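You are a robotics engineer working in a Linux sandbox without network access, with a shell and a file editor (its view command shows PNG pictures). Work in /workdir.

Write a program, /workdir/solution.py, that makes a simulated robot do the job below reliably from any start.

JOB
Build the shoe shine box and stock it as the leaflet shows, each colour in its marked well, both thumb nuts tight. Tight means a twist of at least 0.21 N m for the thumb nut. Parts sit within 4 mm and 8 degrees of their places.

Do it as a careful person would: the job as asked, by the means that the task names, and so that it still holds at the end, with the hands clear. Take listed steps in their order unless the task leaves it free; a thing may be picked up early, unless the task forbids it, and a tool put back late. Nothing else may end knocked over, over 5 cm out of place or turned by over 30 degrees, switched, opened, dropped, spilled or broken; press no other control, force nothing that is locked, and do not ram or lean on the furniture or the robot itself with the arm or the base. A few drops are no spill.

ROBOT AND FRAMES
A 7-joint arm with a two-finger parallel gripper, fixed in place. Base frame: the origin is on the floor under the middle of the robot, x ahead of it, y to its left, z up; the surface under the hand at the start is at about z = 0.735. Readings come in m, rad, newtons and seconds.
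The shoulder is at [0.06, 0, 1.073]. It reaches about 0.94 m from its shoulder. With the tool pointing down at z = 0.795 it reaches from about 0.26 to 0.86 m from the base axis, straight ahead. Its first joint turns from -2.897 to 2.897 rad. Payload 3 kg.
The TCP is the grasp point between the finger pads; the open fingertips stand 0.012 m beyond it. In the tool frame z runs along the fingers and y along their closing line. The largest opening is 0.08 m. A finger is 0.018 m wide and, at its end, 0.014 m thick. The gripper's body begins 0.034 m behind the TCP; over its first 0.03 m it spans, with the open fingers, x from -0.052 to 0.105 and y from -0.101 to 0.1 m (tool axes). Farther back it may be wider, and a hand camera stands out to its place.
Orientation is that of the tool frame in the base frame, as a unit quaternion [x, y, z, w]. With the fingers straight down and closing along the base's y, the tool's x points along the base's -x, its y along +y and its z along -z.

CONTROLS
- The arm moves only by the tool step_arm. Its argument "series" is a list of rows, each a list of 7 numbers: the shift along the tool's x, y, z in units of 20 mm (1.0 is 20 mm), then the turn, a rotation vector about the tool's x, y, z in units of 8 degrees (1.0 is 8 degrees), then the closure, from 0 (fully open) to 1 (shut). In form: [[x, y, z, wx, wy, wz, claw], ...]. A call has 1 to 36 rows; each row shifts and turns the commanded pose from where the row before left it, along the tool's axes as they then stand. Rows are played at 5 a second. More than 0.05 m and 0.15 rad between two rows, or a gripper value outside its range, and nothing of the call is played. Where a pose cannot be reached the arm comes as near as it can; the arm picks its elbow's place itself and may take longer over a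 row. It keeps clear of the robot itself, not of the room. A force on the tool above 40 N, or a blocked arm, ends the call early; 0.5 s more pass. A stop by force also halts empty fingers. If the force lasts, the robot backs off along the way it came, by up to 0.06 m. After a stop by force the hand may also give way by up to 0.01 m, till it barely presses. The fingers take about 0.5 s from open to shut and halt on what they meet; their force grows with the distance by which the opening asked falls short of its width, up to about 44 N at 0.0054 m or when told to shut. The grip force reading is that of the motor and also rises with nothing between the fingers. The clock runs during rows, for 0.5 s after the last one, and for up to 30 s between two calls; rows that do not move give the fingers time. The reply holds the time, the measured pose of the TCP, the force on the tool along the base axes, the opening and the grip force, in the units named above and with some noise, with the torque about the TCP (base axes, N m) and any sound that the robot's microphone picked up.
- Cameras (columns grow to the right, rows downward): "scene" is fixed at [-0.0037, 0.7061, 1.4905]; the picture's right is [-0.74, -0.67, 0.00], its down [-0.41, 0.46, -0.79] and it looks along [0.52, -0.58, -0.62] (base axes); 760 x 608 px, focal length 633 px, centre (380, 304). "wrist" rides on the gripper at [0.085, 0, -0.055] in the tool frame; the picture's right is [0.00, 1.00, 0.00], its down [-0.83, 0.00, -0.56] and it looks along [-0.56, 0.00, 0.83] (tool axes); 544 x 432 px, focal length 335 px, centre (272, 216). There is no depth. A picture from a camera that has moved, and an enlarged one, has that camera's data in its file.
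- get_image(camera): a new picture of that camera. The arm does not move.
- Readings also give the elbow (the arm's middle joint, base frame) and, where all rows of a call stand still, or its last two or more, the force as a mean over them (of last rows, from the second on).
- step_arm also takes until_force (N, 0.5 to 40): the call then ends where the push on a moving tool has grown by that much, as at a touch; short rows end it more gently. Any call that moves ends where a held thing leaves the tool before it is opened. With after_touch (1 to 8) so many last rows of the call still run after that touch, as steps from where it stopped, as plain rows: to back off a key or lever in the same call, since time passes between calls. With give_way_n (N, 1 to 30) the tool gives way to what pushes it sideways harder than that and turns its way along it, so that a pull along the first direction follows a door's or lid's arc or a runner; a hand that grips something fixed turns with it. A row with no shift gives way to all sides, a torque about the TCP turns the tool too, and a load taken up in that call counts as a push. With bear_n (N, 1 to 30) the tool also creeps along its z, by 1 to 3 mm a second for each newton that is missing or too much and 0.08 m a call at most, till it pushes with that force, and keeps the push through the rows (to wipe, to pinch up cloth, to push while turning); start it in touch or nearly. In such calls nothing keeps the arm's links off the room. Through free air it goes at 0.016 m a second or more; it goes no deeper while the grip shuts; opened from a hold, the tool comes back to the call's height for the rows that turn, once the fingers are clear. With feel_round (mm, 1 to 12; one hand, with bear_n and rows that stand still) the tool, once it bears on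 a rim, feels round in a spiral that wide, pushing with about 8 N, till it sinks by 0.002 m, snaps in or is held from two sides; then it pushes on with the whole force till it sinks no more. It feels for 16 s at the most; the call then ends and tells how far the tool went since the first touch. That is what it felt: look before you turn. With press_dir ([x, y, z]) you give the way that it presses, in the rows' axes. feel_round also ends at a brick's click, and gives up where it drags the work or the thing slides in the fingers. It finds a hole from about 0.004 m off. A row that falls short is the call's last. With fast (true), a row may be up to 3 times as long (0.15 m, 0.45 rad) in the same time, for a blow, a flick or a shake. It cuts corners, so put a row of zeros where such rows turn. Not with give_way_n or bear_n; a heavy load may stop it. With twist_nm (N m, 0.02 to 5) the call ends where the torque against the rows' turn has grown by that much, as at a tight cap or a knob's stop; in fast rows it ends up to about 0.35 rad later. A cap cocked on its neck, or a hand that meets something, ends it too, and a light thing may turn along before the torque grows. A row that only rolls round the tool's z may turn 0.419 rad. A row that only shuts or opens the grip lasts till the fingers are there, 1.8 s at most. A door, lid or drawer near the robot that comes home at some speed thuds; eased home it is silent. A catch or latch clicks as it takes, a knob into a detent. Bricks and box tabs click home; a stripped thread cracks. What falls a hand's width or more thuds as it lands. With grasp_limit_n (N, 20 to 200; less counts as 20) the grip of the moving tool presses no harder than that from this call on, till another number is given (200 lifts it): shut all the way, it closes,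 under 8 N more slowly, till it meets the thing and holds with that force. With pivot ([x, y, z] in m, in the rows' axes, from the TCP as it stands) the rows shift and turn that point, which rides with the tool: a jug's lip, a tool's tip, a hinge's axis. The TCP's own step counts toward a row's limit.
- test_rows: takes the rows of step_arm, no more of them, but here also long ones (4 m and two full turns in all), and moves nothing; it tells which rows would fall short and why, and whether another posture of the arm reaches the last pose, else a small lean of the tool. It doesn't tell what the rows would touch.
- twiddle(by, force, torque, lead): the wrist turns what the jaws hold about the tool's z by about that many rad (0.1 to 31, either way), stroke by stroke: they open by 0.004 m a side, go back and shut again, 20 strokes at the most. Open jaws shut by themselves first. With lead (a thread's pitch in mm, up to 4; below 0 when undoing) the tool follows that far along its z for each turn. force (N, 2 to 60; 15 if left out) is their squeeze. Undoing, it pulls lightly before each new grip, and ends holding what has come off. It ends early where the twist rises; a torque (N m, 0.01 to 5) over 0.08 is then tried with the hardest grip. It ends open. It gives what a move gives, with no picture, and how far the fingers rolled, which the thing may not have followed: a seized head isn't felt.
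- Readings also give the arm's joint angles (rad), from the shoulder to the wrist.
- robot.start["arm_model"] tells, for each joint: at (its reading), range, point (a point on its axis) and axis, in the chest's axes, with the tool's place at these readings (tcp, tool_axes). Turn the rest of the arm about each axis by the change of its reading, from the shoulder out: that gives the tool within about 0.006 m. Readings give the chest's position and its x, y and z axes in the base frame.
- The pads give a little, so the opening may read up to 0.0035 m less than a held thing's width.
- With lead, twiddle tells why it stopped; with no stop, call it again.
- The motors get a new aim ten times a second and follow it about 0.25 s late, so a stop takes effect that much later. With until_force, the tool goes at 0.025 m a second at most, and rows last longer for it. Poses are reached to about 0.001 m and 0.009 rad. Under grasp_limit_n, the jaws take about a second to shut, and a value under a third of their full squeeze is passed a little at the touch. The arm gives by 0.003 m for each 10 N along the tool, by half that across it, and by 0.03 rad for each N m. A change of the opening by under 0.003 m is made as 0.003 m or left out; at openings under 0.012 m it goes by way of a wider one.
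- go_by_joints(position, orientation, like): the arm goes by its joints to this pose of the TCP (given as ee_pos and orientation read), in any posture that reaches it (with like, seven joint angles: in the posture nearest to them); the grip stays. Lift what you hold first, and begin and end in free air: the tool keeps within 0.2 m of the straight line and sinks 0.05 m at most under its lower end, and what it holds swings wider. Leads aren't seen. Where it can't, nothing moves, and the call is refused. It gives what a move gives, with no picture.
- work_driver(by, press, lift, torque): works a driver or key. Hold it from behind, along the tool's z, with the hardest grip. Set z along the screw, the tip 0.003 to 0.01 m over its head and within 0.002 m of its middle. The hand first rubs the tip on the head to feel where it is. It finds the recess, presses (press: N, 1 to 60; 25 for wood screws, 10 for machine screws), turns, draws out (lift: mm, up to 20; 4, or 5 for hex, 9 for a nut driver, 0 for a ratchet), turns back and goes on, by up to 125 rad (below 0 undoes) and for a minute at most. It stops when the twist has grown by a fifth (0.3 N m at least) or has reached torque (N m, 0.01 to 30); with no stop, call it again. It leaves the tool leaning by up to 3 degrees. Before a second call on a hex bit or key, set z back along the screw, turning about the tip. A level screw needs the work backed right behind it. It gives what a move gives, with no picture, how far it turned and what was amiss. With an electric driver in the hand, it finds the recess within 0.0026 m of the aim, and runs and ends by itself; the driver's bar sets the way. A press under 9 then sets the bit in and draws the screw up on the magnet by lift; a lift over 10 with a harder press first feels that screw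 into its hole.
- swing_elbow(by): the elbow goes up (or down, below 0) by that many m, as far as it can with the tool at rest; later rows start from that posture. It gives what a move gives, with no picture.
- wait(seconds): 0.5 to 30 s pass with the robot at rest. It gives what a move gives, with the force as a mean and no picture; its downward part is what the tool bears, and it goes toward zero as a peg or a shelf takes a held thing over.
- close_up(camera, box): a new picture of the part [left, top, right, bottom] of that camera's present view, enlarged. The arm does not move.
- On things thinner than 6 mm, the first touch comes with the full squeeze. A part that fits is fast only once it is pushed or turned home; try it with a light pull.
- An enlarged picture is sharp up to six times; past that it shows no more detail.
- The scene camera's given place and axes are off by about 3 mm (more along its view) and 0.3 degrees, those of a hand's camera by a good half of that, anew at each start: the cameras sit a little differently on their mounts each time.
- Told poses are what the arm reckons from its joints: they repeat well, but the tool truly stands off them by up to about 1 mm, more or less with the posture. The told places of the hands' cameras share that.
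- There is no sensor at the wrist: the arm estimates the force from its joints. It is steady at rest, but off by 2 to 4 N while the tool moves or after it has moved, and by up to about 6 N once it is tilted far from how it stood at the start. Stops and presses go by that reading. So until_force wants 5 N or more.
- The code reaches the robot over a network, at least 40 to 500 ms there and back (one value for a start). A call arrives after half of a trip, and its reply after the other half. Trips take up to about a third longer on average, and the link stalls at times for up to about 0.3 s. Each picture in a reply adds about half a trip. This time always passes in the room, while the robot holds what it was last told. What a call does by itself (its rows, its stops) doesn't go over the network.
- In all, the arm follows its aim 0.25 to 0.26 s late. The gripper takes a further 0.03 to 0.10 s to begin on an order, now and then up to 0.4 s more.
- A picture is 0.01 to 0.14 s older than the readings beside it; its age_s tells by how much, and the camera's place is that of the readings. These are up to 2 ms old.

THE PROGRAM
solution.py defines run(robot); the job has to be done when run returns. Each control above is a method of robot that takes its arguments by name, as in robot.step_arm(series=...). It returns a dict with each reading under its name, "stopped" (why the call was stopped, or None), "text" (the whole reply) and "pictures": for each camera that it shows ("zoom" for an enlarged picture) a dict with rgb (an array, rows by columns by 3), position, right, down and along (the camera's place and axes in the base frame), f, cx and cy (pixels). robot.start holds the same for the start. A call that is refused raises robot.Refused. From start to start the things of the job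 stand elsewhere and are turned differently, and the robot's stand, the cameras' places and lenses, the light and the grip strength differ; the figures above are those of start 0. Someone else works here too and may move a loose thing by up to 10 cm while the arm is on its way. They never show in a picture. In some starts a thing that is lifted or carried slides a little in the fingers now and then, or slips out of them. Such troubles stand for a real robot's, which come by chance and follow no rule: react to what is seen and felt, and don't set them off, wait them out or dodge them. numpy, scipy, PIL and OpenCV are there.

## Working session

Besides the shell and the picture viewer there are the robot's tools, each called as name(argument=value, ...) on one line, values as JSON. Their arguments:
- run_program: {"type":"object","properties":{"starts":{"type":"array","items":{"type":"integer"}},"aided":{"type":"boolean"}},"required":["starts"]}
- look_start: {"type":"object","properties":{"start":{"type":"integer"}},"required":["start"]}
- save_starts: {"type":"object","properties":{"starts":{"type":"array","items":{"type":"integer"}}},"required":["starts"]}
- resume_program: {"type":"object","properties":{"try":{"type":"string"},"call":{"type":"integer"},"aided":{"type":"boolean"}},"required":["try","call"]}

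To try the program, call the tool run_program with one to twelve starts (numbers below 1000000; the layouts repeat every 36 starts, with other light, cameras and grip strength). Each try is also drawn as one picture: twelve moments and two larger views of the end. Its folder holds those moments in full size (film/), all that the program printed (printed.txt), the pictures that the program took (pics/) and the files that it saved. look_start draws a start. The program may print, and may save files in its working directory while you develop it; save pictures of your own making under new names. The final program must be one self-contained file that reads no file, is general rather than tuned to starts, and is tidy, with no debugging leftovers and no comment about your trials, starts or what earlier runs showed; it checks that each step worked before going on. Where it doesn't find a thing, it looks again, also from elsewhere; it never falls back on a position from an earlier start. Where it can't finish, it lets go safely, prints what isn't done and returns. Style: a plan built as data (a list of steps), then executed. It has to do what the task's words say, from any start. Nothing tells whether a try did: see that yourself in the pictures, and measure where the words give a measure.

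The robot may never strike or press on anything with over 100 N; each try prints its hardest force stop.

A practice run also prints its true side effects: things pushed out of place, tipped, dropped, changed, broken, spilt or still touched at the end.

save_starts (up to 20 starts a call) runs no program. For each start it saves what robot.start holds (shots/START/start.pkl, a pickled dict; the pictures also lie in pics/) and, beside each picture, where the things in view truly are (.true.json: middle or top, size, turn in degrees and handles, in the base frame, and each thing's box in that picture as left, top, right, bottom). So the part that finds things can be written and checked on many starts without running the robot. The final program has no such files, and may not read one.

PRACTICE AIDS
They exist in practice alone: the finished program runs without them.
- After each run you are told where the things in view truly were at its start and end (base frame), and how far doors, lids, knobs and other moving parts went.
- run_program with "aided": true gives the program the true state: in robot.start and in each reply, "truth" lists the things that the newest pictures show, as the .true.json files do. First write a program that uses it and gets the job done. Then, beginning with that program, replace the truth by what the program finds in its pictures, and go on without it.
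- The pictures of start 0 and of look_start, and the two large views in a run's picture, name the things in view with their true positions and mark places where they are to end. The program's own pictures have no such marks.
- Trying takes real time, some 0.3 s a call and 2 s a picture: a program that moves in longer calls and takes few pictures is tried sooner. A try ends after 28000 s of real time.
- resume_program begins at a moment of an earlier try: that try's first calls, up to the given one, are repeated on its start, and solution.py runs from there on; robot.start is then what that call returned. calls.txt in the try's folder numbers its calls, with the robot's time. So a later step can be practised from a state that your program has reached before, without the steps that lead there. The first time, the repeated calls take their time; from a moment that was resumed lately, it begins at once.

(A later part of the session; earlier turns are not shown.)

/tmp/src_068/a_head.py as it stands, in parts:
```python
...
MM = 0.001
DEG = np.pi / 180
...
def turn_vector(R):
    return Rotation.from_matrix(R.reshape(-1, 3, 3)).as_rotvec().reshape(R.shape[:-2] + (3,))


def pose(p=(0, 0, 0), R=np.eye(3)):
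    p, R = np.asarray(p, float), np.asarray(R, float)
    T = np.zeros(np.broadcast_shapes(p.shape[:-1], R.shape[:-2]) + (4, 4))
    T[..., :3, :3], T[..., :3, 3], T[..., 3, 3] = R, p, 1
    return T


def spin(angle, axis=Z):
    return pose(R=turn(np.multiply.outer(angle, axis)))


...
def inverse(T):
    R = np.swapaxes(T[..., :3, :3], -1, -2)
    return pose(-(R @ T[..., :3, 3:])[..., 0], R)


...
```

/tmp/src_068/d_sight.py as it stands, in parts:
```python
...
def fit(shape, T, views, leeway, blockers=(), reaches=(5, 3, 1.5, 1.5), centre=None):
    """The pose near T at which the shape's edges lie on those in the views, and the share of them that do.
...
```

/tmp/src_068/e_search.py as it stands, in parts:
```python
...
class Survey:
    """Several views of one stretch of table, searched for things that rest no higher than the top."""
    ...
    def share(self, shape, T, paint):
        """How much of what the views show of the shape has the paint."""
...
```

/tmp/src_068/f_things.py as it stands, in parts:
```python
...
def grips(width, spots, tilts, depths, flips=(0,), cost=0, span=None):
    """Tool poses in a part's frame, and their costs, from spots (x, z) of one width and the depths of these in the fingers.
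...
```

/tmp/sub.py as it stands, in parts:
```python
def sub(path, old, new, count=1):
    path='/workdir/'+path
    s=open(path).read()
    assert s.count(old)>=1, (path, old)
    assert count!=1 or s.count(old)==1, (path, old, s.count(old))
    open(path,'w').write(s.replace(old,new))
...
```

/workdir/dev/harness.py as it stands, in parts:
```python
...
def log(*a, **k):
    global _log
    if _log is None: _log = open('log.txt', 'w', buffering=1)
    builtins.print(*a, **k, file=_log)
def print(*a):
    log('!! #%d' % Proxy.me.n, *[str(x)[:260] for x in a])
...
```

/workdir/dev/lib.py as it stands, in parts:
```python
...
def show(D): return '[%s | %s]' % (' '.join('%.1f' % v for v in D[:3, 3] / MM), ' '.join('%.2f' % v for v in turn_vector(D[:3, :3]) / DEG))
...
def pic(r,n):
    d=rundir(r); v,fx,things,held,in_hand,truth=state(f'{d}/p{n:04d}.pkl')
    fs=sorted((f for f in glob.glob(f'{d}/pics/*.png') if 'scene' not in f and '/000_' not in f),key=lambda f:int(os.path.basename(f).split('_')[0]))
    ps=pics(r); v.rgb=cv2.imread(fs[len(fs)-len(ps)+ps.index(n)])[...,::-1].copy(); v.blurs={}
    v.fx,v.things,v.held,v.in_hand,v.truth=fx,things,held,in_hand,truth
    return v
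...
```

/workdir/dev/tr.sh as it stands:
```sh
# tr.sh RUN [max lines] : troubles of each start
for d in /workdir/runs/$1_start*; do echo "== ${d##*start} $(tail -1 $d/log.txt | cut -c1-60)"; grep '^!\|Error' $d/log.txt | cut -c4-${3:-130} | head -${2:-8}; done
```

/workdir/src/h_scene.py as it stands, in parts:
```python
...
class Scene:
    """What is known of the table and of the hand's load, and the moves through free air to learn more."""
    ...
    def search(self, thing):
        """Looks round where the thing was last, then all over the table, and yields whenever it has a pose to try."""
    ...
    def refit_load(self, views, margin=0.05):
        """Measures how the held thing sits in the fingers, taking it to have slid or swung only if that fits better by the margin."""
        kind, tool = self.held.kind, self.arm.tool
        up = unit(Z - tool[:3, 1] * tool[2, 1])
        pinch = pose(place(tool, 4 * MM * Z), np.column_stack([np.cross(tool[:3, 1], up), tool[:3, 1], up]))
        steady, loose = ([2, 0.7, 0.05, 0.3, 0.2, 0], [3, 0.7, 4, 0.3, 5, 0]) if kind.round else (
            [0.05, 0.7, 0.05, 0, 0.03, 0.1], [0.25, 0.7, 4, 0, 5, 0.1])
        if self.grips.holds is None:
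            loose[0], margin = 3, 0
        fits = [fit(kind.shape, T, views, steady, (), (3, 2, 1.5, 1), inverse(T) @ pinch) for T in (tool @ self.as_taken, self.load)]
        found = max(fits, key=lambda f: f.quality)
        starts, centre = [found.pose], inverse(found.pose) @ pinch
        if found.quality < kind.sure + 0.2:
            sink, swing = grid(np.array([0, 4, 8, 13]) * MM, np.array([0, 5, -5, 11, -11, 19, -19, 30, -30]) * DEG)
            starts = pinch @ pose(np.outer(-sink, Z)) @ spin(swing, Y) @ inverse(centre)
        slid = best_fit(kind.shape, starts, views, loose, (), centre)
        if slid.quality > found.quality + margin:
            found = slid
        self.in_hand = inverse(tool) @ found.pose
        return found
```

```bash
cd /workdir; export OMP_NUM_THREADS=1 OPENBLAS_NUM_THREADS=1; cat > /tmp/s4.py <<'EOF'
exec(open('/workdir/dev/lib.py').read())
import re,types
cnt=Counter()
for d in sorted(glob.glob('/workdir/runs/069_*')+glob.glob('/workdir/runs/070_*')):
    r=os.path.basename(d).replace('start',''); L=open(d+'/log.txt').read().split('\n')
    for i,l in enumerate(L):
        if re.search('take (red|yellow div|green)',l):
            seg=[]
            for s in L[i+1:i+30]:
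                if 'settled' in s or '!!' in s or 'release' in s: break
                seg.append(s)
            m=[a for a in [re.match(r' +#(\d+) load q([\d.]+) n(\d+)',s) for s in seg] if a]
            if len(m)<4: continue
            v0=pic(r,int(m[0].group(1)))
            sc=Scene.__new__(Scene); sc.held=v0.held; sc.as_taken=sc.in_hand=v0.in_hand; sc.grips=v0.held.kind.grips[0]; sc.arm=types.SimpleNamespace()
            for k,a in enumerate(m):
                v=pic(r,int(a.group(1))); sc.arm.tool=v.tool
                f=sc.refit_load([v],0.05 if k==1 else 0.11)
            D=inverse(sc.as_taken)@sc.in_hand; sw=turn_vector(D[:3,:3])[1]/DEG
            cnt[v0.held.kind.name]+=1
            if abs(sw)>0.3 or abs(D[2,3])>2*MM or abs(D[0,3])>0.5*MM: print(r,a.group(1),v0.held,'q%.2f'%f.quality,show(D))
print(cnt)
EOF
echo before; python /tmp/s4.py
python - <<'EOF'
import sys; sys.path.insert(0,'/tmp')
from sub import *
sub('src/h_scene.py', "[0.05, 0.7, 0.05, 0, 0.03, 0.1], [0.25", "[0.05, 0.7, 1.2 if kind.panel else 0.05, 0, 0.03, 0.1], [0.25")
EOF
echo after; python /tmp/s4.py
```

```text
before
069_178 449 red side panel q0.67 [3.1 0.1 -5.8 | -0.00 -3.43 0.04]
069_178 527 green end panel q0.79 [-0.6 0.2 -1.0 | 0.00 0.25 -0.08]
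069_180 439 red side panel q0.70 [1.6 0.4 -1.6 | 0.00 -0.24 -0.09]
069_181 498 red side panel q0.76 [0.7 -0.2 -1.2 | 0.00 -0.97 -0.17]
069_182 396 red side panel q0.75 [-1.2 -0.2 -0.8 | 0.00 1.15 0.26]
069_182 440 red side panel q0.73 [1.1 0.1 -1.2 | -0.00 -1.20 0.05]
069_183 563 green end panel q0.77 [0.9 -0.4 -1.1 | 0.00 -0.35 -0.13]
069_186 481 red side panel q0.67 [1.3 -0.1 -1.3 | 0.01 -0.86 -0.07]
069_187 411 red side panel q0.74 [0.8 -0.4 -0.5 | 0.00 -1.02 -0.24]
069_187 494 green end panel q0.76 [2.5 -0.2 -0.8 | 0.02 -1.05 -0.33]
069_188 358 red side panel q0.78 [0.5 -0.0 0.3 | 0.00 -0.74 -0.04]
069_189 433 red side panel q0.67 [1.3 -0.3 -1.0 | -0.00 -1.02 0.01]
069_189 552 green end panel q0.79 [2.2 -0.3 -1.4 | 0.00 -1.14 -0.20]
070_190 398 red side panel q0.70 [1.1 0.4 -1.1 | 0.00 -0.73 -0.03]
070_190 479 green end panel q0.74 [-0.7 0.5 -1.8 | -0.00 0.48 -0.14]
070_191 584 green end panel q0.80 [0.7 -1.2 1.6 | 0.00 -0.27 -0.20]
070_191 617 green end panel q0.82 [0.2 -1.2 -11.7 | 0.01 -0.07 -0.27]
070_192 442 red side panel q0.74 [1.0 -0.0 -1.1 | 0.00 -1.05 -0.09]
070_192 561 green end panel q0.79 [-0.8 0.2 -1.0 | 0.00 0.41 0.12]
070_193 580 red side panel q0.76 [0.8 -0.3 -1.3 | 0.02 -0.87 -0.11]
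070_194 580 green end panel q0.71 [1.3 0.0 -1.4 | 0.00 -0.81 -0.14]
070_197 409 red side panel q0.67 [1.3 0.0 -1.3 | 0.00 -0.69 -0.05]
070_198 579 green end panel q0.74 [0.4 -0.2 -2.1 | 0.00 -0.03 -0.08]
070_200 545 red side panel q0.67 [1.1 -0.4 -1.4 | 0.00 -1.39 -0.02]
070_201 526 red side panel q0.68 [2.1 0.0 -1.2 | 0.01 -2.37 -0.16]
Counter({'side panel': 49, 'end panel': 48, 'divider': 24})
after
069_178 449 red side panel q0.65 [4.3 0.1 -6.0 | 0.00 -4.57 0.08]
069_187 494 green end panel q0.76 [2.5 -0.2 -0.8 | 0.02 -1.05 -0.33]
070_191 617 green end panel q0.83 [-0.2 -1.1 -11.8 | 0.01 0.40 -0.26]
070_193 517 red side panel q0.41 [-0.8 0.5 -1.7 | 0.04 0.00 0.08]
070_193 580 red side panel q0.74 [0.6 -0.3 -1.8 | 0.01 -0.01 -0.10]
Counter({'side panel': 49, 'end panel': 48, 'divider': 24})
```

```bash
cd /workdir; python - <<'EOF'
import sys; sys.path.insert(0,'/tmp')
from sub import *
sub('src/h_scene.py', """            found = slid
        self.in_hand = inverse(tool) @ found.pose
        return found
""", """            found = slid
        if kind.panel and found.quality < kind.sure + 0.03:
            found = self.slid_lengthwise(found, views)
        self.in_hand = inverse(tool) @ found.pose
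        return found

    def slid_lengthwise(self, found, views):
        \"\"\"A held panel that fits badly may have slid along itself. Its edges look alike all along, so its paint has to tell.\"\"\"
        kind, survey = self.held.kind, Survey(views, 0)
        starts = self.arm.tool @ self.as_taken @ pose(np.outer(np.arange(-168, 169, 7) * MM, X))
        fits = [found, *(fit(kind.shape, T, views, [4, 0.7, 4, 0, 5, 0.1], reaches=(6, 4, 2, 1.5)) for T in starts)]
        shares = np.array([survey.share(kind.plate, f.pose, self.held.paint) for f in fits])
        best = np.argmax([f.quality for f in fits] + shares / 2)
        if shares[best] < shares[0] + 0.2:
            return found
        self.as_taken = inverse(self.arm.tool) @ fits[best].pose
        return fits[best]
""")
EOF
export OMP_NUM_THREADS=1 OPENBLAS_NUM_THREADS=1; cat > /tmp/s5.py <<'EOF'
exec(open('/workdir/dev/lib.py').read())
import types
r='070_193'; v0=pic(r,500)
sc=Scene.__new__(Scene); sc.held=v0.held; sc.as_taken=sc.in_hand=v0.in_hand; sc.grips=v0.held.kind.grips[0]; sc.arm=types.SimpleNamespace()
for n in (500,506,510,514,515,517):
    v=pic(r,n); sc.arm.tool=v.tool; f=sc.refit_load([v],0.11); print(n,'%.2f'%f.quality,show(inverse(sc.in_hand)@spin(np.pi,Y)))
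EOF
python /tmp/s5.py; RESUME="070:199:204:4:6" CAP=1200 sh dev/build.sh
```

```text
500 0.74 [26.1 -0.1 48.6 | 31.26 0.00 177.27]
506 0.68 [126.0 -0.3 39.4 | 34.35 -0.00 176.68]
510 0.66 [126.0 -0.3 39.3 | 34.35 -0.00 176.69]
514 0.75 [125.6 -0.3 39.1 | -32.59 0.02 -177.01]
515 0.74 [125.5 -0.3 39.0 | -32.59 0.02 -177.00]
517 0.76 [124.7 -0.4 39.1 | -15.05 0.03 -179.33]
```

resume_program(try="070_start199", call=204)

```text
start 199: the program ran to its end; ended at 914 s after 227 calls; force stops 0; side effects: none; picture: runs/072_start199/film.png
truly, at the start (base frame, m): shine box base middle [0.507, 0.452, 0.818], turned -43.0 degrees; green end panel middle [0.122, 0.669, 0.805], turned 45.0 degrees; red side panel middle [0.29, 0.615, 0.769], turned 45.0 degrees; green end panel middle [0.233, 0.782, 0.805], turned 45.0 degrees; red side panel middle [0.322, 0.583, 0.769], turned 45.0 degrees; yellow divider middle [0.262, 0.643, 0.769], turned 45.0 degrees; foot rest middle [0.219, 0.685, 0.762], turned 45.0 degrees; black polish tin middle [0.768, 0.122, 0.753], turned 106.0 degrees; black dauber middle [0.647, 0.276, 0.787], turned -15.0 degrees; brown polish tin middle [0.605, 0.132, 0.753], turned -117.0 degrees; brown dauber middle [0.719, 0.199, 0.787], turned 137.0 degrees; cream polish tin middle [0.89, 0.206, 0.753], turned 11.0 degrees; cream dauber middle [0.774, 0.367, 0.787], turned 48.0 degrees; blue bottle middle [0.718, 0.445, 0.75], turned -139.0 degrees; white bottle middle [0.687, 0.139, 0.789], turned 30.0 degrees; thumb nut middle [0.628, 0.062, 0.744], turned 80.0 degrees
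truly, at the end (base frame, m): shine box base middle [0.507, 0.452, 0.818], turned -43.0 degrees; green end panel middle [0.122, 0.669, 0.805], turned 45.0 degrees; red side panel middle [0.29, 0.615, 0.769], turned 45.0 degrees; green end panel middle [0.233, 0.782, 0.805], turned 45.0 degrees; red side panel middle [0.322, 0.583, 0.769], turned 45.0 degrees; yellow divider middle [0.262, 0.643, 0.769], turned 45.0 degrees; foot rest middle [0.219, 0.685, 0.762], turned 45.0 degrees; black dauber middle [0.757, 0.325, 0.787], turned 29.0 degrees; brown dauber middle [0.722, 0.195, 0.787], turned 136.0 degrees; cream dauber middle [0.594, 0.163, 0.787], turned 16.0 degrees; blue bottle middle [0.419, 0.487, 0.795], turned -124.0 degrees; white bottle middle [0.465, 0.537, 0.795], turned 32.0 degrees; thumb nut middle [0.628, 0.061, 0.744], turned 79.0 degrees; thumb nut middle [0.758, 0.04, 0.743], turned -97.0 degrees; panel board middle [0.251, 0.653, 0.746], turned -45.0 degrees; shine box leaflet middle [0.734, 0.617, 0.868], turned -44.0 degrees
left [] calls 431 cpu 73
```

```bash
cd /workdir; grep "!\|shut\|advance" runs/072_start199/log.txt | cut -c1-160 | head -30; grep "!\|shut\|advance" runs/070_start199/log.txt | awk '/#204/,/#357/' | cut -c1-160 | head -24
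```

```text
   #213 advance blue bottle at [205.6 132.3 15.0 | 65.64 -75.33 -73.85] cpu 3
!! #213 make room blue bottle
!! #213 push blue bottle gap 80 n 1 move [-52.9 181.6 0.3 | -0.07 0.06 -55.00]
!! #225 lost blue bottle near [0.72 0.44 0.75]
!! #225 a bottle into its well: the fingers closed to 20 mm on the blue bottle
   #262 advance blue bottle at [198.0 75.6 15.7 | 29.60 -111.56 -109.75] cpu 17
!! #262 make room blue bottle
!! #262 set aside cream dauber
   #268 advance cream dauber at [262.3 118.7 8.3 | -0.02 0.04 42.59] cpu 27
!  #268 take cream dauber cost 0.3 gap 38 hold [-0.5 0.0 68.0 | 0.00 -10.00 0.00] tool z [ 0.15  0.09 -0.98]
   #276 shut gap 22.9 force [ 1.52  0.41 -1.29]
!! #278 set down cream dauber
   #297 advance blue bottle at [197.9 75.6 15.8 | 29.60 -111.86 -109.59] cpu 30
!! #297 make room blue bottle
!! #297 push blue bottle gap 80 n 1 move [-36.0 102.6 -0.0 | -0.02 -0.02 -30.00]
   #308 shut gap 29.0 force [ 1.68  1.26 -0.77]
!! #310 set down blue bottle
   #333 advance blue bottle at [383.1 -169.2 22.5 | 41.33 -101.51 -101.53] cpu 42
!! #333 make room blue bottle
!! #333 set aside black dauber
   #339 advance black dauber at [226.7 -33.3 7.9 | -0.02 0.04 42.56] cpu 59
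!  #339 take black dauber cost 0.2 gap 38 hold [-0.0 0.0 68.0 | 0.00 -0.00 0.00] tool z [-0. -0. -1.]
   #347 shut gap 22.9 force [0.42 1.53 0.96]
!! #349 set down black dauber
   #368 advance blue bottle at [383.2 -169.2 22.4 | 41.28 -101.49 -101.60] cpu 62
!  #368 take blue bottle cost 15.7 gap 44 hold [-2.0 0.0 50.0 | -0.00 -90.00 -0.00] tool z [ 0. -0. -1.]
   #376 shut gap 28.8 force [1.32 2.17 0.43]
!! #378 set down blue bottle
   #397 advance blue bottle at [383.2 -27.5 23.5 | 37.40 84.94 -36.80] cpu 71
!  #397 take blue bottle cost 5.4 gap 35 hold [-1.9 0.0 85.3 | 0.00 -40.00 0.00] tool z [ 0.    0.77 -0.63]
   #204 advance blue bottle at [205.6 132.3 14.9 | 65.65 -75.31 -73.84] cpu 62
!! #204 make room blue bottle
!! #204 push blue bottle gap 80 n 1 move [-53.0 181.6 0.3 | -0.07 0.06 -55.00]
!! #216 lost blue bottle near [0.72 0.44 0.75]
!! #216 a bottle into its well: the fingers did not get hold of the blue bottle
   #253 advance blue bottle at [191.4 71.4 15.8 | 29.66 -111.52 -109.69] cpu 78
!! #253 make room blue bottle
!! #253 set aside cream dauber
   #259 advance cream dauber at [262.3 117.8 9.0 | 0.02 -0.01 42.60] cpu 94
!  #259 take cream dauber cost 0.3 gap 38 hold [-0.5 0.0 68.0 | 0.00 -10.00 0.00] tool z [ 0.15  0.09 -0.98]
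   #267 shut gap 22.9 force [ 1.16  1.61 -0.32]
!! #269 set down cream dauber
   #288 advance blue bottle at [191.3 71.2 16.1 | 29.57 -111.52 -109.79] cpu 98
!! #288 make room blue bottle
!! #288 push blue bottle gap 80 n 1 move [-37.9 97.9 0.0 | -0.00 0.01 -30.00]
!! #300 lost blue bottle near [0.71 0.42 0.75]
!! #300 a bottle into its well: the fingers did not get hold of the blue bottle
   #337 advance blue bottle at [194.9 68.8 16.3 | 21.42 -117.17 -114.32] cpu 117
!! #337 make room blue bottle
!! #337 push blue bottle gap 80 n 1 move [-26.7 105.8 -0.0 | 0.00 -0.01 -30.00]
   #348 shut gap 28.6 force [ 1.48  0.85 -0.26]
!! #350 set down blue bottle
   #369 advance blue bottle at [225.0 78.0 22.8 | 70.64 67.32 67.24] cpu 133
!  #369 take blue bottle cost 14.7 gap 44 hold [2.0 0.0 50.0 | 0.00 90.00 0.00] tool z [-0.  0. -1.]
```

```bash
cd /workdir && wc -l src/*.py && cat dev/build.sh && grep -n "grips.width\|grips.span" src/*.py | head -30
```

```text
   127 src/a_head.py
   170 src/b_shapes.py
   145 src/c_arm.py
   159 src/d_sight.py
   218 src/e_search.py
   259 src/f_things.py
   409 src/g_plan.py
   371 src/h_scene.py
   463 src/i_work.py
    45 src/y_job.py
     5 src/z_run.py
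  2371 total
# usage: [RESUME=state] [FIRST=n] [LAST=n] [EXTRA=file] sh dev/build.sh
cd /workdir
( cat src/[a-y]_*.py; echo "RESUME='$RESUME'; FIRST=${FIRST:-0}; LAST=${LAST:-99}; CAP=${CAP:-1300}; DROP=[$DROP]; SKIP=[$SKIP]"; cat dev/harness.py; [ -n "$EXTRA" ] && cat $EXTRA ) > solution.py
python -m py_compile solution.py
src/f_things.py:32:def grips(width, spots, tilts, depths, flips=(0,), cost=0, span=None):
src/h_scene.py:130:        if self.held and self.arm.gap < self.grips.width - 5.5 * MM:
src/i_work.py:46:        if not -5 * MM < arm.gap - move.grips.width < 2 * MM:
src/i_work.py:72:            if not push.grips.width - 5 * MM < closed < push.grips.span + 3 * MM:
src/i_work.py:162:            costs, tools, drops = placements(arm.chain, scene.grips.span, hold[None], goals.poses, scene.solids(), goals.drops)
src/i_work.py:163:            best = best_placement(goals.costs + costs[0], tools[0], scene.grips.span, scene.solids())
src/i_work.py:211:        arm.grip(max(scene.grips.span, arm.gap) + 2 * SLACK, rows=2)
```

```bash
cd /workdir && cat src/i_work.py
```

```text
# ---------------------------------------------------------------------------------------------- handling

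ATTEMPTS = 8
PITCH = 1.25 * MM
THREAD = 7.7 * MM
TWIST = 0.5
NUT_FLATS = 25 * MM, 27.9 * MM


class Worker:
    """Takes things, puts them in their seats and checks that they are there."""

    def __init__(self, scene):
        self.scene, self.arm = scene, scene.arm
        self.done, self.jams, self.troubled = set(), 0, False

    # Taking

    def approach(self, tool, spheres):
        """Goes to where the hand can come down to the tool pose in a straight line."""
        way = Z if self.scene.held else way_up(tool)
        q, room = self.arm.chain.postures(tool[None])
        q, reached = self.arm.chain.solve(shifted(tool, rise(tool, spheres, 0.15 + 0.09 * tool[2, 2]) / way[2] * way)[None], q)
        if room[0] < 0 or not reached[0]:
            raise Trouble("the place is out of reach")
        self.scene.travel(q[0])
        self.arm.pause()

    def take(self, thing, move, views):
        """Grips the thing, checking on the way down that it is still there, and lifts it a little."""
        scene, arm, kind = self.scene, self.arm, thing.kind
        thing.pose = move.tool @ inverse(move.hold)
        arm.grip(move.gap)
        self.approach(move.tool, hand_points(move.gap))
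        for height in (0.035, 0):
            views = [*views, scene.confirm(thing)]
            thing.pose = scene.refit(thing, views, 1.5, 0.3 if kind.round else 1).pose
            tool = pose((thing.pose @ move.hold)[:3, 3], (move.tool if kind.round else thing.pose @ move.hold)[:3, :3])
            if height:
                scene.check(arm.move(shifted(tool, height * way_up(tool)), rest=2))
            else:
                scene.check(arm.move(tool, stride=0.004, rest=1, until_force=9))
        arm.grip(0, rows=3)
        if not -5 * MM < arm.gap - move.grips.width < 2 * MM:
            scene.miss(thing)
            raise Trouble(f"the fingers closed to {arm.gap / MM:.0f} mm on the {thing}")
        self.lift(thing, move.grips, inverse(move.hold))

    def lift(self, thing, grips, in_hand):
        scene, arm = self.scene, self.arm
        scene.held, scene.grips, scene.in_hand, scene.as_taken = thing, grips, in_hand, in_hand
        thing.guesses, thing.near, thing.step, self.jams = [thing.pose], None, None, 0
        scene.check(arm.move(shifted(arm.aim, 0.03 * Z), stride=0.005, until_force=20))
        arm.pause()

    def push(self, thing, push):
        """Slides or turns a thing that the fingers can't straddle squarely, or snatches it and lays it elsewhere."""
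        scene, arm, track = self.scene, self.arm, push.track
        arm.grip(OPEN)
        self.approach(track[0], hand_points(OPEN))
        scene.confirm(thing)
        arm.grip(push.gap, rows=3)
        scene.check(arm.move(shifted(track[0], 0.035 * way_up(track[0])), rest=2))
        scene.check(arm.move(track[0], stride=0.004, rest=1, until_force=9))
        arm.follow([T for a, b in zip(track, track[1:]) for T in steps_between(a, b, 0.003)], until_force=10)
        if push.grips:
            for gap in [gap for gap in (0.06, 0.045, 0.025, 0) if gap < push.gap]:
                arm.grip(gap, rows=3)
            closed = arm.gap
            if not push.grips.width - 5 * MM < closed < push.grips.span + 3 * MM:
                arm.grip(push.gap, rows=3)
                scene.lose(thing, thing.centre)
                raise Trouble(f"the fingers closed to {closed / MM:.0f} mm on the {thing}")
            self.lift(thing, push.grips, inverse(track[-1]) @ push.end)
            return self.set_down()
        shift = (arm.tool[:3, 3] - track[0, :3, 3]) * (1, 1, 0)
        scene.lose(thing, thing.centre + shift)
        scene.check(arm.move(shifted(arm.aim, -2 * MM * unit(shift)), rest=1))
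        scene.check(arm.move(shifted(arm.aim, 0.03 * Z), stride=0.005))
        scene.rise()
        arm.grip(0.06)

    def make_room(self, thing, goals, waiting):
        """For a thing that can't be taken: tips it up, sets aside a loose thing or one of the stock that hinders, or pushes it."""
        scene, chain, resting = self.scene, self.arm.chain, self.scene.resting_goals(thing)
        tipping = plan_tipping(chain, thing.kind, thing.pose, resting, scene.solids(thing))
        if tipping:
            return self.push(thing, tipping)
        loose = [t for t in scene.loose(thing, *waiting) if thing not in scene.lying_on(*t.solid, t)]
        stock = [t for t in scene.standing(thing, *waiting) if t.step and t.step.mark is not None]
        for others, stage in itertools.product((loose, loose + stock), (goals, resting)):
            move = plan_pick(chain, thing.kind, thing.pose, stage, scene.solids(thing, *others))
            way = move and (np.concatenate([column(move.tool), column(move.end)]), hand_points(move.gap))
            for other in in_the_way(others, *way) if way else ():
                other.keep_off = way
                return self.set_aside(other, (thing, *waiting))
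        push = None if thing.step else plan_push(chain, thing.kind, thing.pose, resting, scene.solids(thing, *loose))
        if push is None:
            raise Trouble(f"there is no way to take the {thing}")
        way = np.concatenate([column(push.track[0]), push.track, column(push.track[-1])]), hand_points(push.gap)
        slide = steps_between(thing.pose, push.end, 0.01), part_points(thing.kind.shape)
        for other in in_the_way(loose, *way) + in_the_way(loose, *slide, -2 * MM):
            other.keep_off = way
            return self.set_aside(other, (thing, *waiting))
        return self.push(thing, push)

    def advance(self, thing, views, stages, waiting=()):
        """Takes the thing for the first of the stages (goals) that is within one move, and returns that.

        If none is, or something lies on it, it does something towards that.
        """
        scene, first = self.scene, next(stages)
        on_top = [t for t in scene.lying_on(*thing.solid, thing) if t not in waiting]
        if on_top:
            return self.set_aside(on_top[0], (thing, *waiting))
        for goals in itertools.chain([first], stages):
            move = plan_pick(self.arm.chain, thing.kind, thing.pose, goals, scene.solids(thing))
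            if move:
                self.take(thing, move, views)
                return goals
        return self.make_room(thing, first, waiting)

    def set_aside(self, thing, waiting=()):
        """Moves the thing to a free place, or else does something towards that."""
        views = self.scene.inspect(thing)
        goals = self.advance(thing, views, iter([self.scene.resting_goals(thing, away=0.06)]), waiting)
        if goals:
            self.set_down(goals)

    def fetch(self, thing, step):
        """Takes the thing for its seat, unless it has dropped into that. What lies on the base is cleared away first."""
        scene = self.scene
        for _ in range(10):
            litter = [t for t in scene.loose(thing) if (np.abs(place(inverse(scene.base), t.centre)) < (0.16, 0.09, 1)).all()]
            litter += scene.lying_on(thing.kind.shape, step.seat(scene), thing)
            if litter:
                self.set_aside(litter[0])
                continue
            views, goals = scene.inspect(thing), step.goals(scene)
            if np.linalg.norm(thing.pose[:3, 3] - step.seat(scene)[:3, 3]) < 0.01 and self.sits(thing, step, views):
                return
            stage = self.advance(thing, views, scene.stages(thing, goals))
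            if stage is goals:
                return
            if stage:
                self.set_down(stage)
        raise Trouble(f"there is no way to take the {thing}")

    # Putting

    def hover(self, goals):
        """Brings the held thing over the goal that suits its hold best, choosing anew if it moves in the fingers.

        Returns which goal that is and the drop for it, or None.
        """
        scene, arm = self.scene, self.arm
        scene.refit_load([scene.picture()], margin=0.11)
        for _ in range(3):
            hold = inverse(scene.in_hand)
            costs, tools, drops = placements(arm.chain, scene.grips.span, hold[None], goals.poses, scene.solids(), goals.drops)
            best = best_placement(goals.costs + costs[0], tools[0], scene.grips.span, scene.solids())
            if best is None:
                return None
            scene.held.guesses.append(goals.poses[best])
            scene.rise()
            self.approach(goals.poses[best] @ hold, scene.spheres())
            scene.refit_load([scene.picture()])
            distance, angle = gap_between(hold, inverse(scene.in_hand))
            if distance < 4 * MM and angle < 3 * DEG:
                break
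        return best, drops[0, best]

    def set_down(self, goals=None):
        """Sets the held thing down at one of the goals, or else in any resting place."""
        scene, arm, thing = self.scene, self.arm, self.scene.held
        choice = goals and self.hover(goals)
        if not choice:
            goals = scene.resting_goals(thing)
            choice = self.hover(goals)
        if not choice:
            raise Trouble(f"the {thing} can't be set down as it is held")
        goal = goals.poses[choice[0]]
        thing.rests += (goal,)
        scene.check(arm.move(shifted(goal @ inverse(scene.in_hand), (0.012 if thing.kind.round else 0.018) * Z), rest=2))
        if thing.kind.round:
            arm.move(shifted(arm.aim, -0.014 * Z), stride=MM, rest=1, until_force=6)
            scene.check()
        elif abs(goal[2, 0]) > 0.9:
            self.peck(goal[:3, 1])
        else:
            self.lower(goal, 0.015, 0)
        self.release()

    def peck(self, sideways):
        """Tries spots side by side till the end of the held panel finds the gap between the rack's jaws, and lowers it in."""
        arm, above = self.arm, self.arm.aim
        for start in shifted(above, np.outer(np.array([0, 1, -1, 2, -2, 3, -3, 4, -4]) * 1.4 * MM, sideways)):
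            self.scene.check(arm.move(shifted(start, 2 * MM * Z), rest=1))
            if not arm.move(shifted(start, -0.011 * Z), stride=MM, rest=1, until_force=6):
                arm.move(shifted(start, -0.018 * Z), stride=1.5 * MM, rest=1, until_force=6)
                return self.scene.check()
            self.scene.check(arm.move(shifted(start, 2 * MM * Z)))
        raise Trouble(f"the {self.scene.held} does not go into the rack")

    def release(self):
        scene, arm = self.scene, self.arm
        thing, scene.held = scene.held, None
        thing.pose, thing.guesses = scene.load, []
        arm.grip(max(scene.grips.span, arm.gap) + 2 * SLACK, rows=2)
        scene.check(arm.move(shifted(arm.aim, (0.115 + 0.09 * arm.aim[2, 2]) * way_up(arm.aim)), stride=0.006))
        scene.rise()

    def settle(self, goal, ends):
        """Brings the ends (points of the tool's frame) to where the goal has them, sideways to a fraction of a millimetre.

        The joints stick and then slip, so the tool is jogged off and back till it comes to rest well enough.
        """
        arm, offsets = self.arm, []
        self.scene.check(arm.move(goal, stride=0.004, rest=1))
        for tries in range(12):
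            misses = (carry(arm.tool, ends) - carry(goal, ends)) @ goal[:3, 1]
            if np.abs(misses).max() < (0.2 + 0.025 * tries) * MM:
                break
            offsets.append(step_between(arm.aim, arm.tool))
            aim = nudged(goal, -np.sum(offsets, 0) / (len(offsets) + 1))
            miss = step_between(goal, arm.tool)
            jog = np.array([0, 1.5 * MM, 0, 0, 0, 0.012]) * np.sign(miss) * (np.abs(miss) > (1, 0.1 * MM, 1, 1, 1, 0.0012))
            self.scene.check(arm.follow([nudged(aim, jog)] * 3 + [aim] * 2))

    def measure(self):
        """Measures the base and the held thing in one picture; returns whether enough of the base showed."""
        views = [self.scene.picture()]
        self.scene.refit_load(views, margin=0.11)
        return self.scene.refit_base(views)

    def height(self, seat):
        """How high the held thing's foot is over the seat."""
        return self.scene.load[2, 3] - seat[2, 3]

    def put(self, step):
        """Brings the held thing over its seat, aligns it by eye and lowers it in."""
        scene, arm, kind = self.scene, self.arm, step.kind
        choice = self.hover(step.goals(scene))
        if choice is None:
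            self.set_down()
            raise Trouble("it could not be put in as it was held")
        which, drop = choice

        def over(height):
            return shifted(step.goals(scene).poses[which], height * Z) @ inverse(scene.in_hand)

        if not self.measure():
            above, middle = arm.aim, pose(place(scene.load, kind.shape.middle))
            scene.check(arm.move(middle @ spin(np.copysign(1.2, arm.q[6])) @ inverse(middle) @ above, rest=2))
            self.measure()
            scene.check(arm.move(above))
        scene.check(arm.move(over(kind.entry + 0.012), rest=3))
        self.measure()
        if kind.round:
            scene.check(arm.move(over(kind.entry + 3 * MM), stride=0.004, rest=1))
        else:
            self.settle(over(kind.entry + 3 * MM), carry(scene.in_hand, np.outer((-1, 1), kind.shape.high[0] * X)))
        self.lower(step.seat(scene), kind.entry, drop)

    def stir(self, depth, radius):
        """Sinks slowly by depth while going round in widening circles, so that an edge that has caught slips into its seat."""
        rows = np.arange(1, 29)
        radii = radius * np.interp(rows, (0, 3, 18, 25, 28), (0, 0.25, 1, 1, 0))
        offsets = radii[:, None] * level(rows * np.pi / 3) - np.outer(np.interp(rows, (0, 6, 28), (0, 0.6, 1)) * depth, Z)
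        self.arm.follow(shifted(self.arm.aim, offsets), until_force=25)
        self.scene.check()

    def lower(self, seat, entry, drop):
        """Lowers the held thing from over the entry of its seat till it is home, or within the drop of that."""
        scene, arm = self.scene, self.arm

        def down_to(height, stride, force):
            stopped = arm.move(shifted(arm.aim, (height - self.height(seat)) * Z), stride=stride, rest=1, until_force=force)
            scene.check()
            return stopped

        kind = scene.held.kind
        if kind.round:
            down_to(entry - 5 * MM, MM, 7)
        for radius in np.array([3, 4, 4] if kind.panel else [1.4, 2, 2.6]) * MM:
            if self.height(seat) > entry - 3.5 * MM:
                self.stir(np.clip(self.height(seat) - entry, 0, 3 * MM) + (7 if kind.panel else 4) * MM, radius)
            stopped = down_to(drop + 5 * MM, 3 * MM, 10) if self.height(seat) > drop + 7 * MM else None
            stopped = stopped or down_to(drop - 0.5 * MM, 1.5 * MM, 8)
            if self.height(seat) < min(drop + (entry / 2 if kind.round else 4 * MM), entry - 2.5 * MM):
                return
            self.stir(2 * MM, radius if kind.panel else 1.4 * MM)
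        self.jams += 1
        raise Trouble(f"the {scene.held} stops {self.height(seat) / MM:.0f} mm over its seat")

    def sits(self, thing, step, views):
        """Whether the views show the thing in its seat. If they are several, the seat stands unless a pose near it fits better."""
        scene, kind, seat = self.scene, thing.kind, step.seat(self.scene)

        def within(T, distance, tilt):
            off = np.linalg.norm(place(T, kind.shape.middle) - place(seat, kind.shape.middle))
            square = kind.round or np.cos(kind.spins * heading((inverse(seat) @ T)[:3, 0])) > np.cos(kind.spins * 3 * DEG)
            return off < distance and angle_between(T[:3, 2], Z) < tilt and square

        found = scene.locate(thing, views)
        seated = pose(seat[:3, 3], tip_onto(found.pose[:3, 2], Z) @ found.pose[:3, :3])
        if len(views) > 1 and within(found.pose, 14 * MM, 15 * DEG):
            again = fit(kind.shape, seated, views, kind.leeway(1, 0.5), scene.blockers(thing), (2, 1.5))
            found = again if again.weight > found.weight - 0.03 else found
        if found.quality > kind.sure and within(found.pose, 3.2 * MM, 6 * DEG):
            thing.pose, thing.step = seated, step
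        return thing.step is step

    # Screwing

    def straddle(self, nut, axes):
        """Measures the nut on its stud from just above it, and lowers the open fingers round it."""
        scene, arm = self.scene, self.arm
        arm.grip(NUTS.grips[0].width + 4 * SLACK)
        scene.check(arm.move(pose(place(nut.pose, 0.028 * Z), axes), rest=2))
        views = [scene.picture()]
        scene.refit_base(views)
        found = fit(NUT, nut.pose, views, [0.5, 0.5, 3, 0, 0, 0], reaches=(4, 2.5, 1.5, 1))
        if found.quality < NUTS.sure - 0.08:
            scene.lose(nut, nut.centre)
            raise Trouble("the nut is not on its stud")
        nut.pose = found.pose
        scene.check(arm.move(pose(place(nut.pose, 0.018 * Z), axes), stride=0.003, rest=1, until_force=9))

    def withstands(self):
        """Turns the nut on with the hardest grip; returns whether it stays behind, so that its corners force the fingers apart.

        That takes a twist of about half a newton metre.
        """
        arm = self.arm
        arm.grip(0, rows=3)
        least = arm.gap
        for _ in range(22):
            self.scene.check(arm.follow([arm.aim @ spin(0.06)]))
            least = min(least, arm.gap)
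            if NUT_FLATS[0] < least < NUT_FLATS[1] and arm.gap > least + 0.45 * MM:
                return True
        return False

    # The actions of the plan

    def look_round(self, step):
        self.scene.explore(PLAN)

    def fit_in(self, step):
        scene = self.scene
        things = [t for t in scene.things if (t.kind, t.paint, t.step) == (step.kind, scene.marks.get(step, t.paint), None)]
        if scene.held and (scene.held not in things or self.jams > 1):
            self.set_down()
        if scene.held is None:
            for lost in [t for t in scene.things if t.pose is None and t.near is not None]:
                scene.inspect(lost)
            if self.troubled:
                scene.refit_base(scene.tour(REVIEW_SIGHTS, 0.3))
            seat = step.seat(scene)[:3, 3]
            self.fetch(min(things, key=lambda t: np.inf if t.pose is None else np.linalg.norm(t.centre - seat) + (t.pose[2, 2] < 0.98)), step)
        thing = scene.held
        if thing is None:
            return
        self.put(step)
        self.release()
        self.arm.pause()
        views = [scene.picture()]
        scene.refit_base(views)
        if not (self.sits(thing, step, views) or self.sits(thing, step, scene.inspect(thing))):
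            raise Trouble(f"the {thing} does not sit right")

    def tighten(self, step):
        """Runs the nut down, centring the hand on it every two turns, till it is seen on the foot rest and withstands a hard twist."""
        scene, arm = self.scene, self.arm
        nut = min((t for t in scene.things if t.kind is NUTS and t.step), key=lambda t: np.linalg.norm(t.centre - step.seat(scene)[:3, 3]))
        tools = nut.pose @ pose(0.019 * Z, tool_axes(around(12)))
        arm.grip(NUTS.grips[0].width + 4 * SLACK)
        costs = stances(arm.chain, tools, arm.gap, scene.solids(nut), 0.06)
        costs += stances(arm.chain, tools @ spin(1.3), arm.gap, scene.solids(nut), 0.06)
        self.approach(tools[costs.argmin()], hand_points(arm.gap))
        axes, stopped = tip_onto(arm.aim[:3, 2], -Z) @ arm.aim[:3, :3], None
        for _ in range(14):
            self.straddle(nut, axes)
            slack = nut.pose[2, 3] - step.seat(scene)[2, 3]
            stiff = (stopped or slack < MM) and self.withstands()
            if stiff and slack < 2.2 * MM:
                arm.grip(NUTS.grips[0].width + 4 * SLACK, rows=2)
                return scene.rise()
            by = -3.0 if stiff else float(np.clip(2 * np.pi * slack / PITCH + 2, 3, 12.5))
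            stopped = arm.call("twiddle", by=by, force=40 if stiff else 15, torque=TWIST, lead=np.sign(by) * PITCH / MM)
            arm.aim = arm.tool
            nut.pose = shifted(nut.pose, -np.clip(arm.reply["fingers rolled"] / (2 * np.pi) * PITCH, -MM, max(slack, 0)) * Z)
        raise Trouble("the nut does not come tight")

    def review(self, step):
        """Looks whether all that has been put in still sits; what doesn't is sought, and its step is to be done again."""
        scene = self.scene
        views = scene.tour(REVIEW_SIGHTS, 0.3)
        scene.refit_base(views)
        for thing in [t for t in scene.things if t.step]:
            found = scene.refit(thing, views, 1, 1.5)
            if found.count > 60 and found.quality < thing.kind.sure - 0.08:
                its_step, thing.step = thing.step, None
                self.sits(thing, its_step, scene.inspect(thing))

    def withdraw(self, step):
        self.scene.rise()
        self.scene.gaze(place(self.scene.base, 0.08 * Z), 0, 35, 0.45)

    # Carrying out

    def back_off(self):
        """Frees the hand after trouble; a thing that it holds stays in it."""
        if self.scene.held is None:
            self.arm.grip(min(self.arm.gap + 0.014, OPEN), rows=2)
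        self.scene.rise()
        if self.scene.held is None:
            self.arm.grip(0.06)
        self.arm.pause()

    def let_go(self):
        """Sets down what is held, in its resting place or else straight below, and takes the hand clear."""
        def lower_and_release():
            self.arm.move(shifted(self.arm.aim, (TABLE - self.arm.aim[2, 3]) * Z), stride=0.005, until_force=6)
            self.release()

        for action in (self.back_off, self.set_down, lower_and_release):
            try:
                if self.scene.held or action == self.back_off:
                    action()
            except Trouble as trouble:
                print(f"letting go: {trouble}")

    def undone(self, plan):
        """A step that has put a thing in its seat counts only while that thing is there."""
        seated = [thing.step for thing in self.scene.things]
        return [step for step in plan if step not in (seated if step.action is Worker.fit_in else self.done)]

    def attempt(self, step):
        try:
            if self.troubled:
                self.back_off()
            step.action(self, step)
            self.done.add(step)
            self.troubled = False
        except Trouble as trouble:
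            print(f"{step.name}: {trouble}")
            self.troubled = True

    def carry_out(self, plan):
        """Always goes on with the first step that isn't done."""
        tries = Counter()
        while (left := self.undone(plan)) and tries[left[0]] < ATTEMPTS:
            tries[left[0]] += 1
            self.attempt(left[0])
        if left:
            self.let_go()
            print("Not done: " + "; ".join(step.name for step in left))
        else:
            print("The box is built and stocked, and both nuts are tight.")
```

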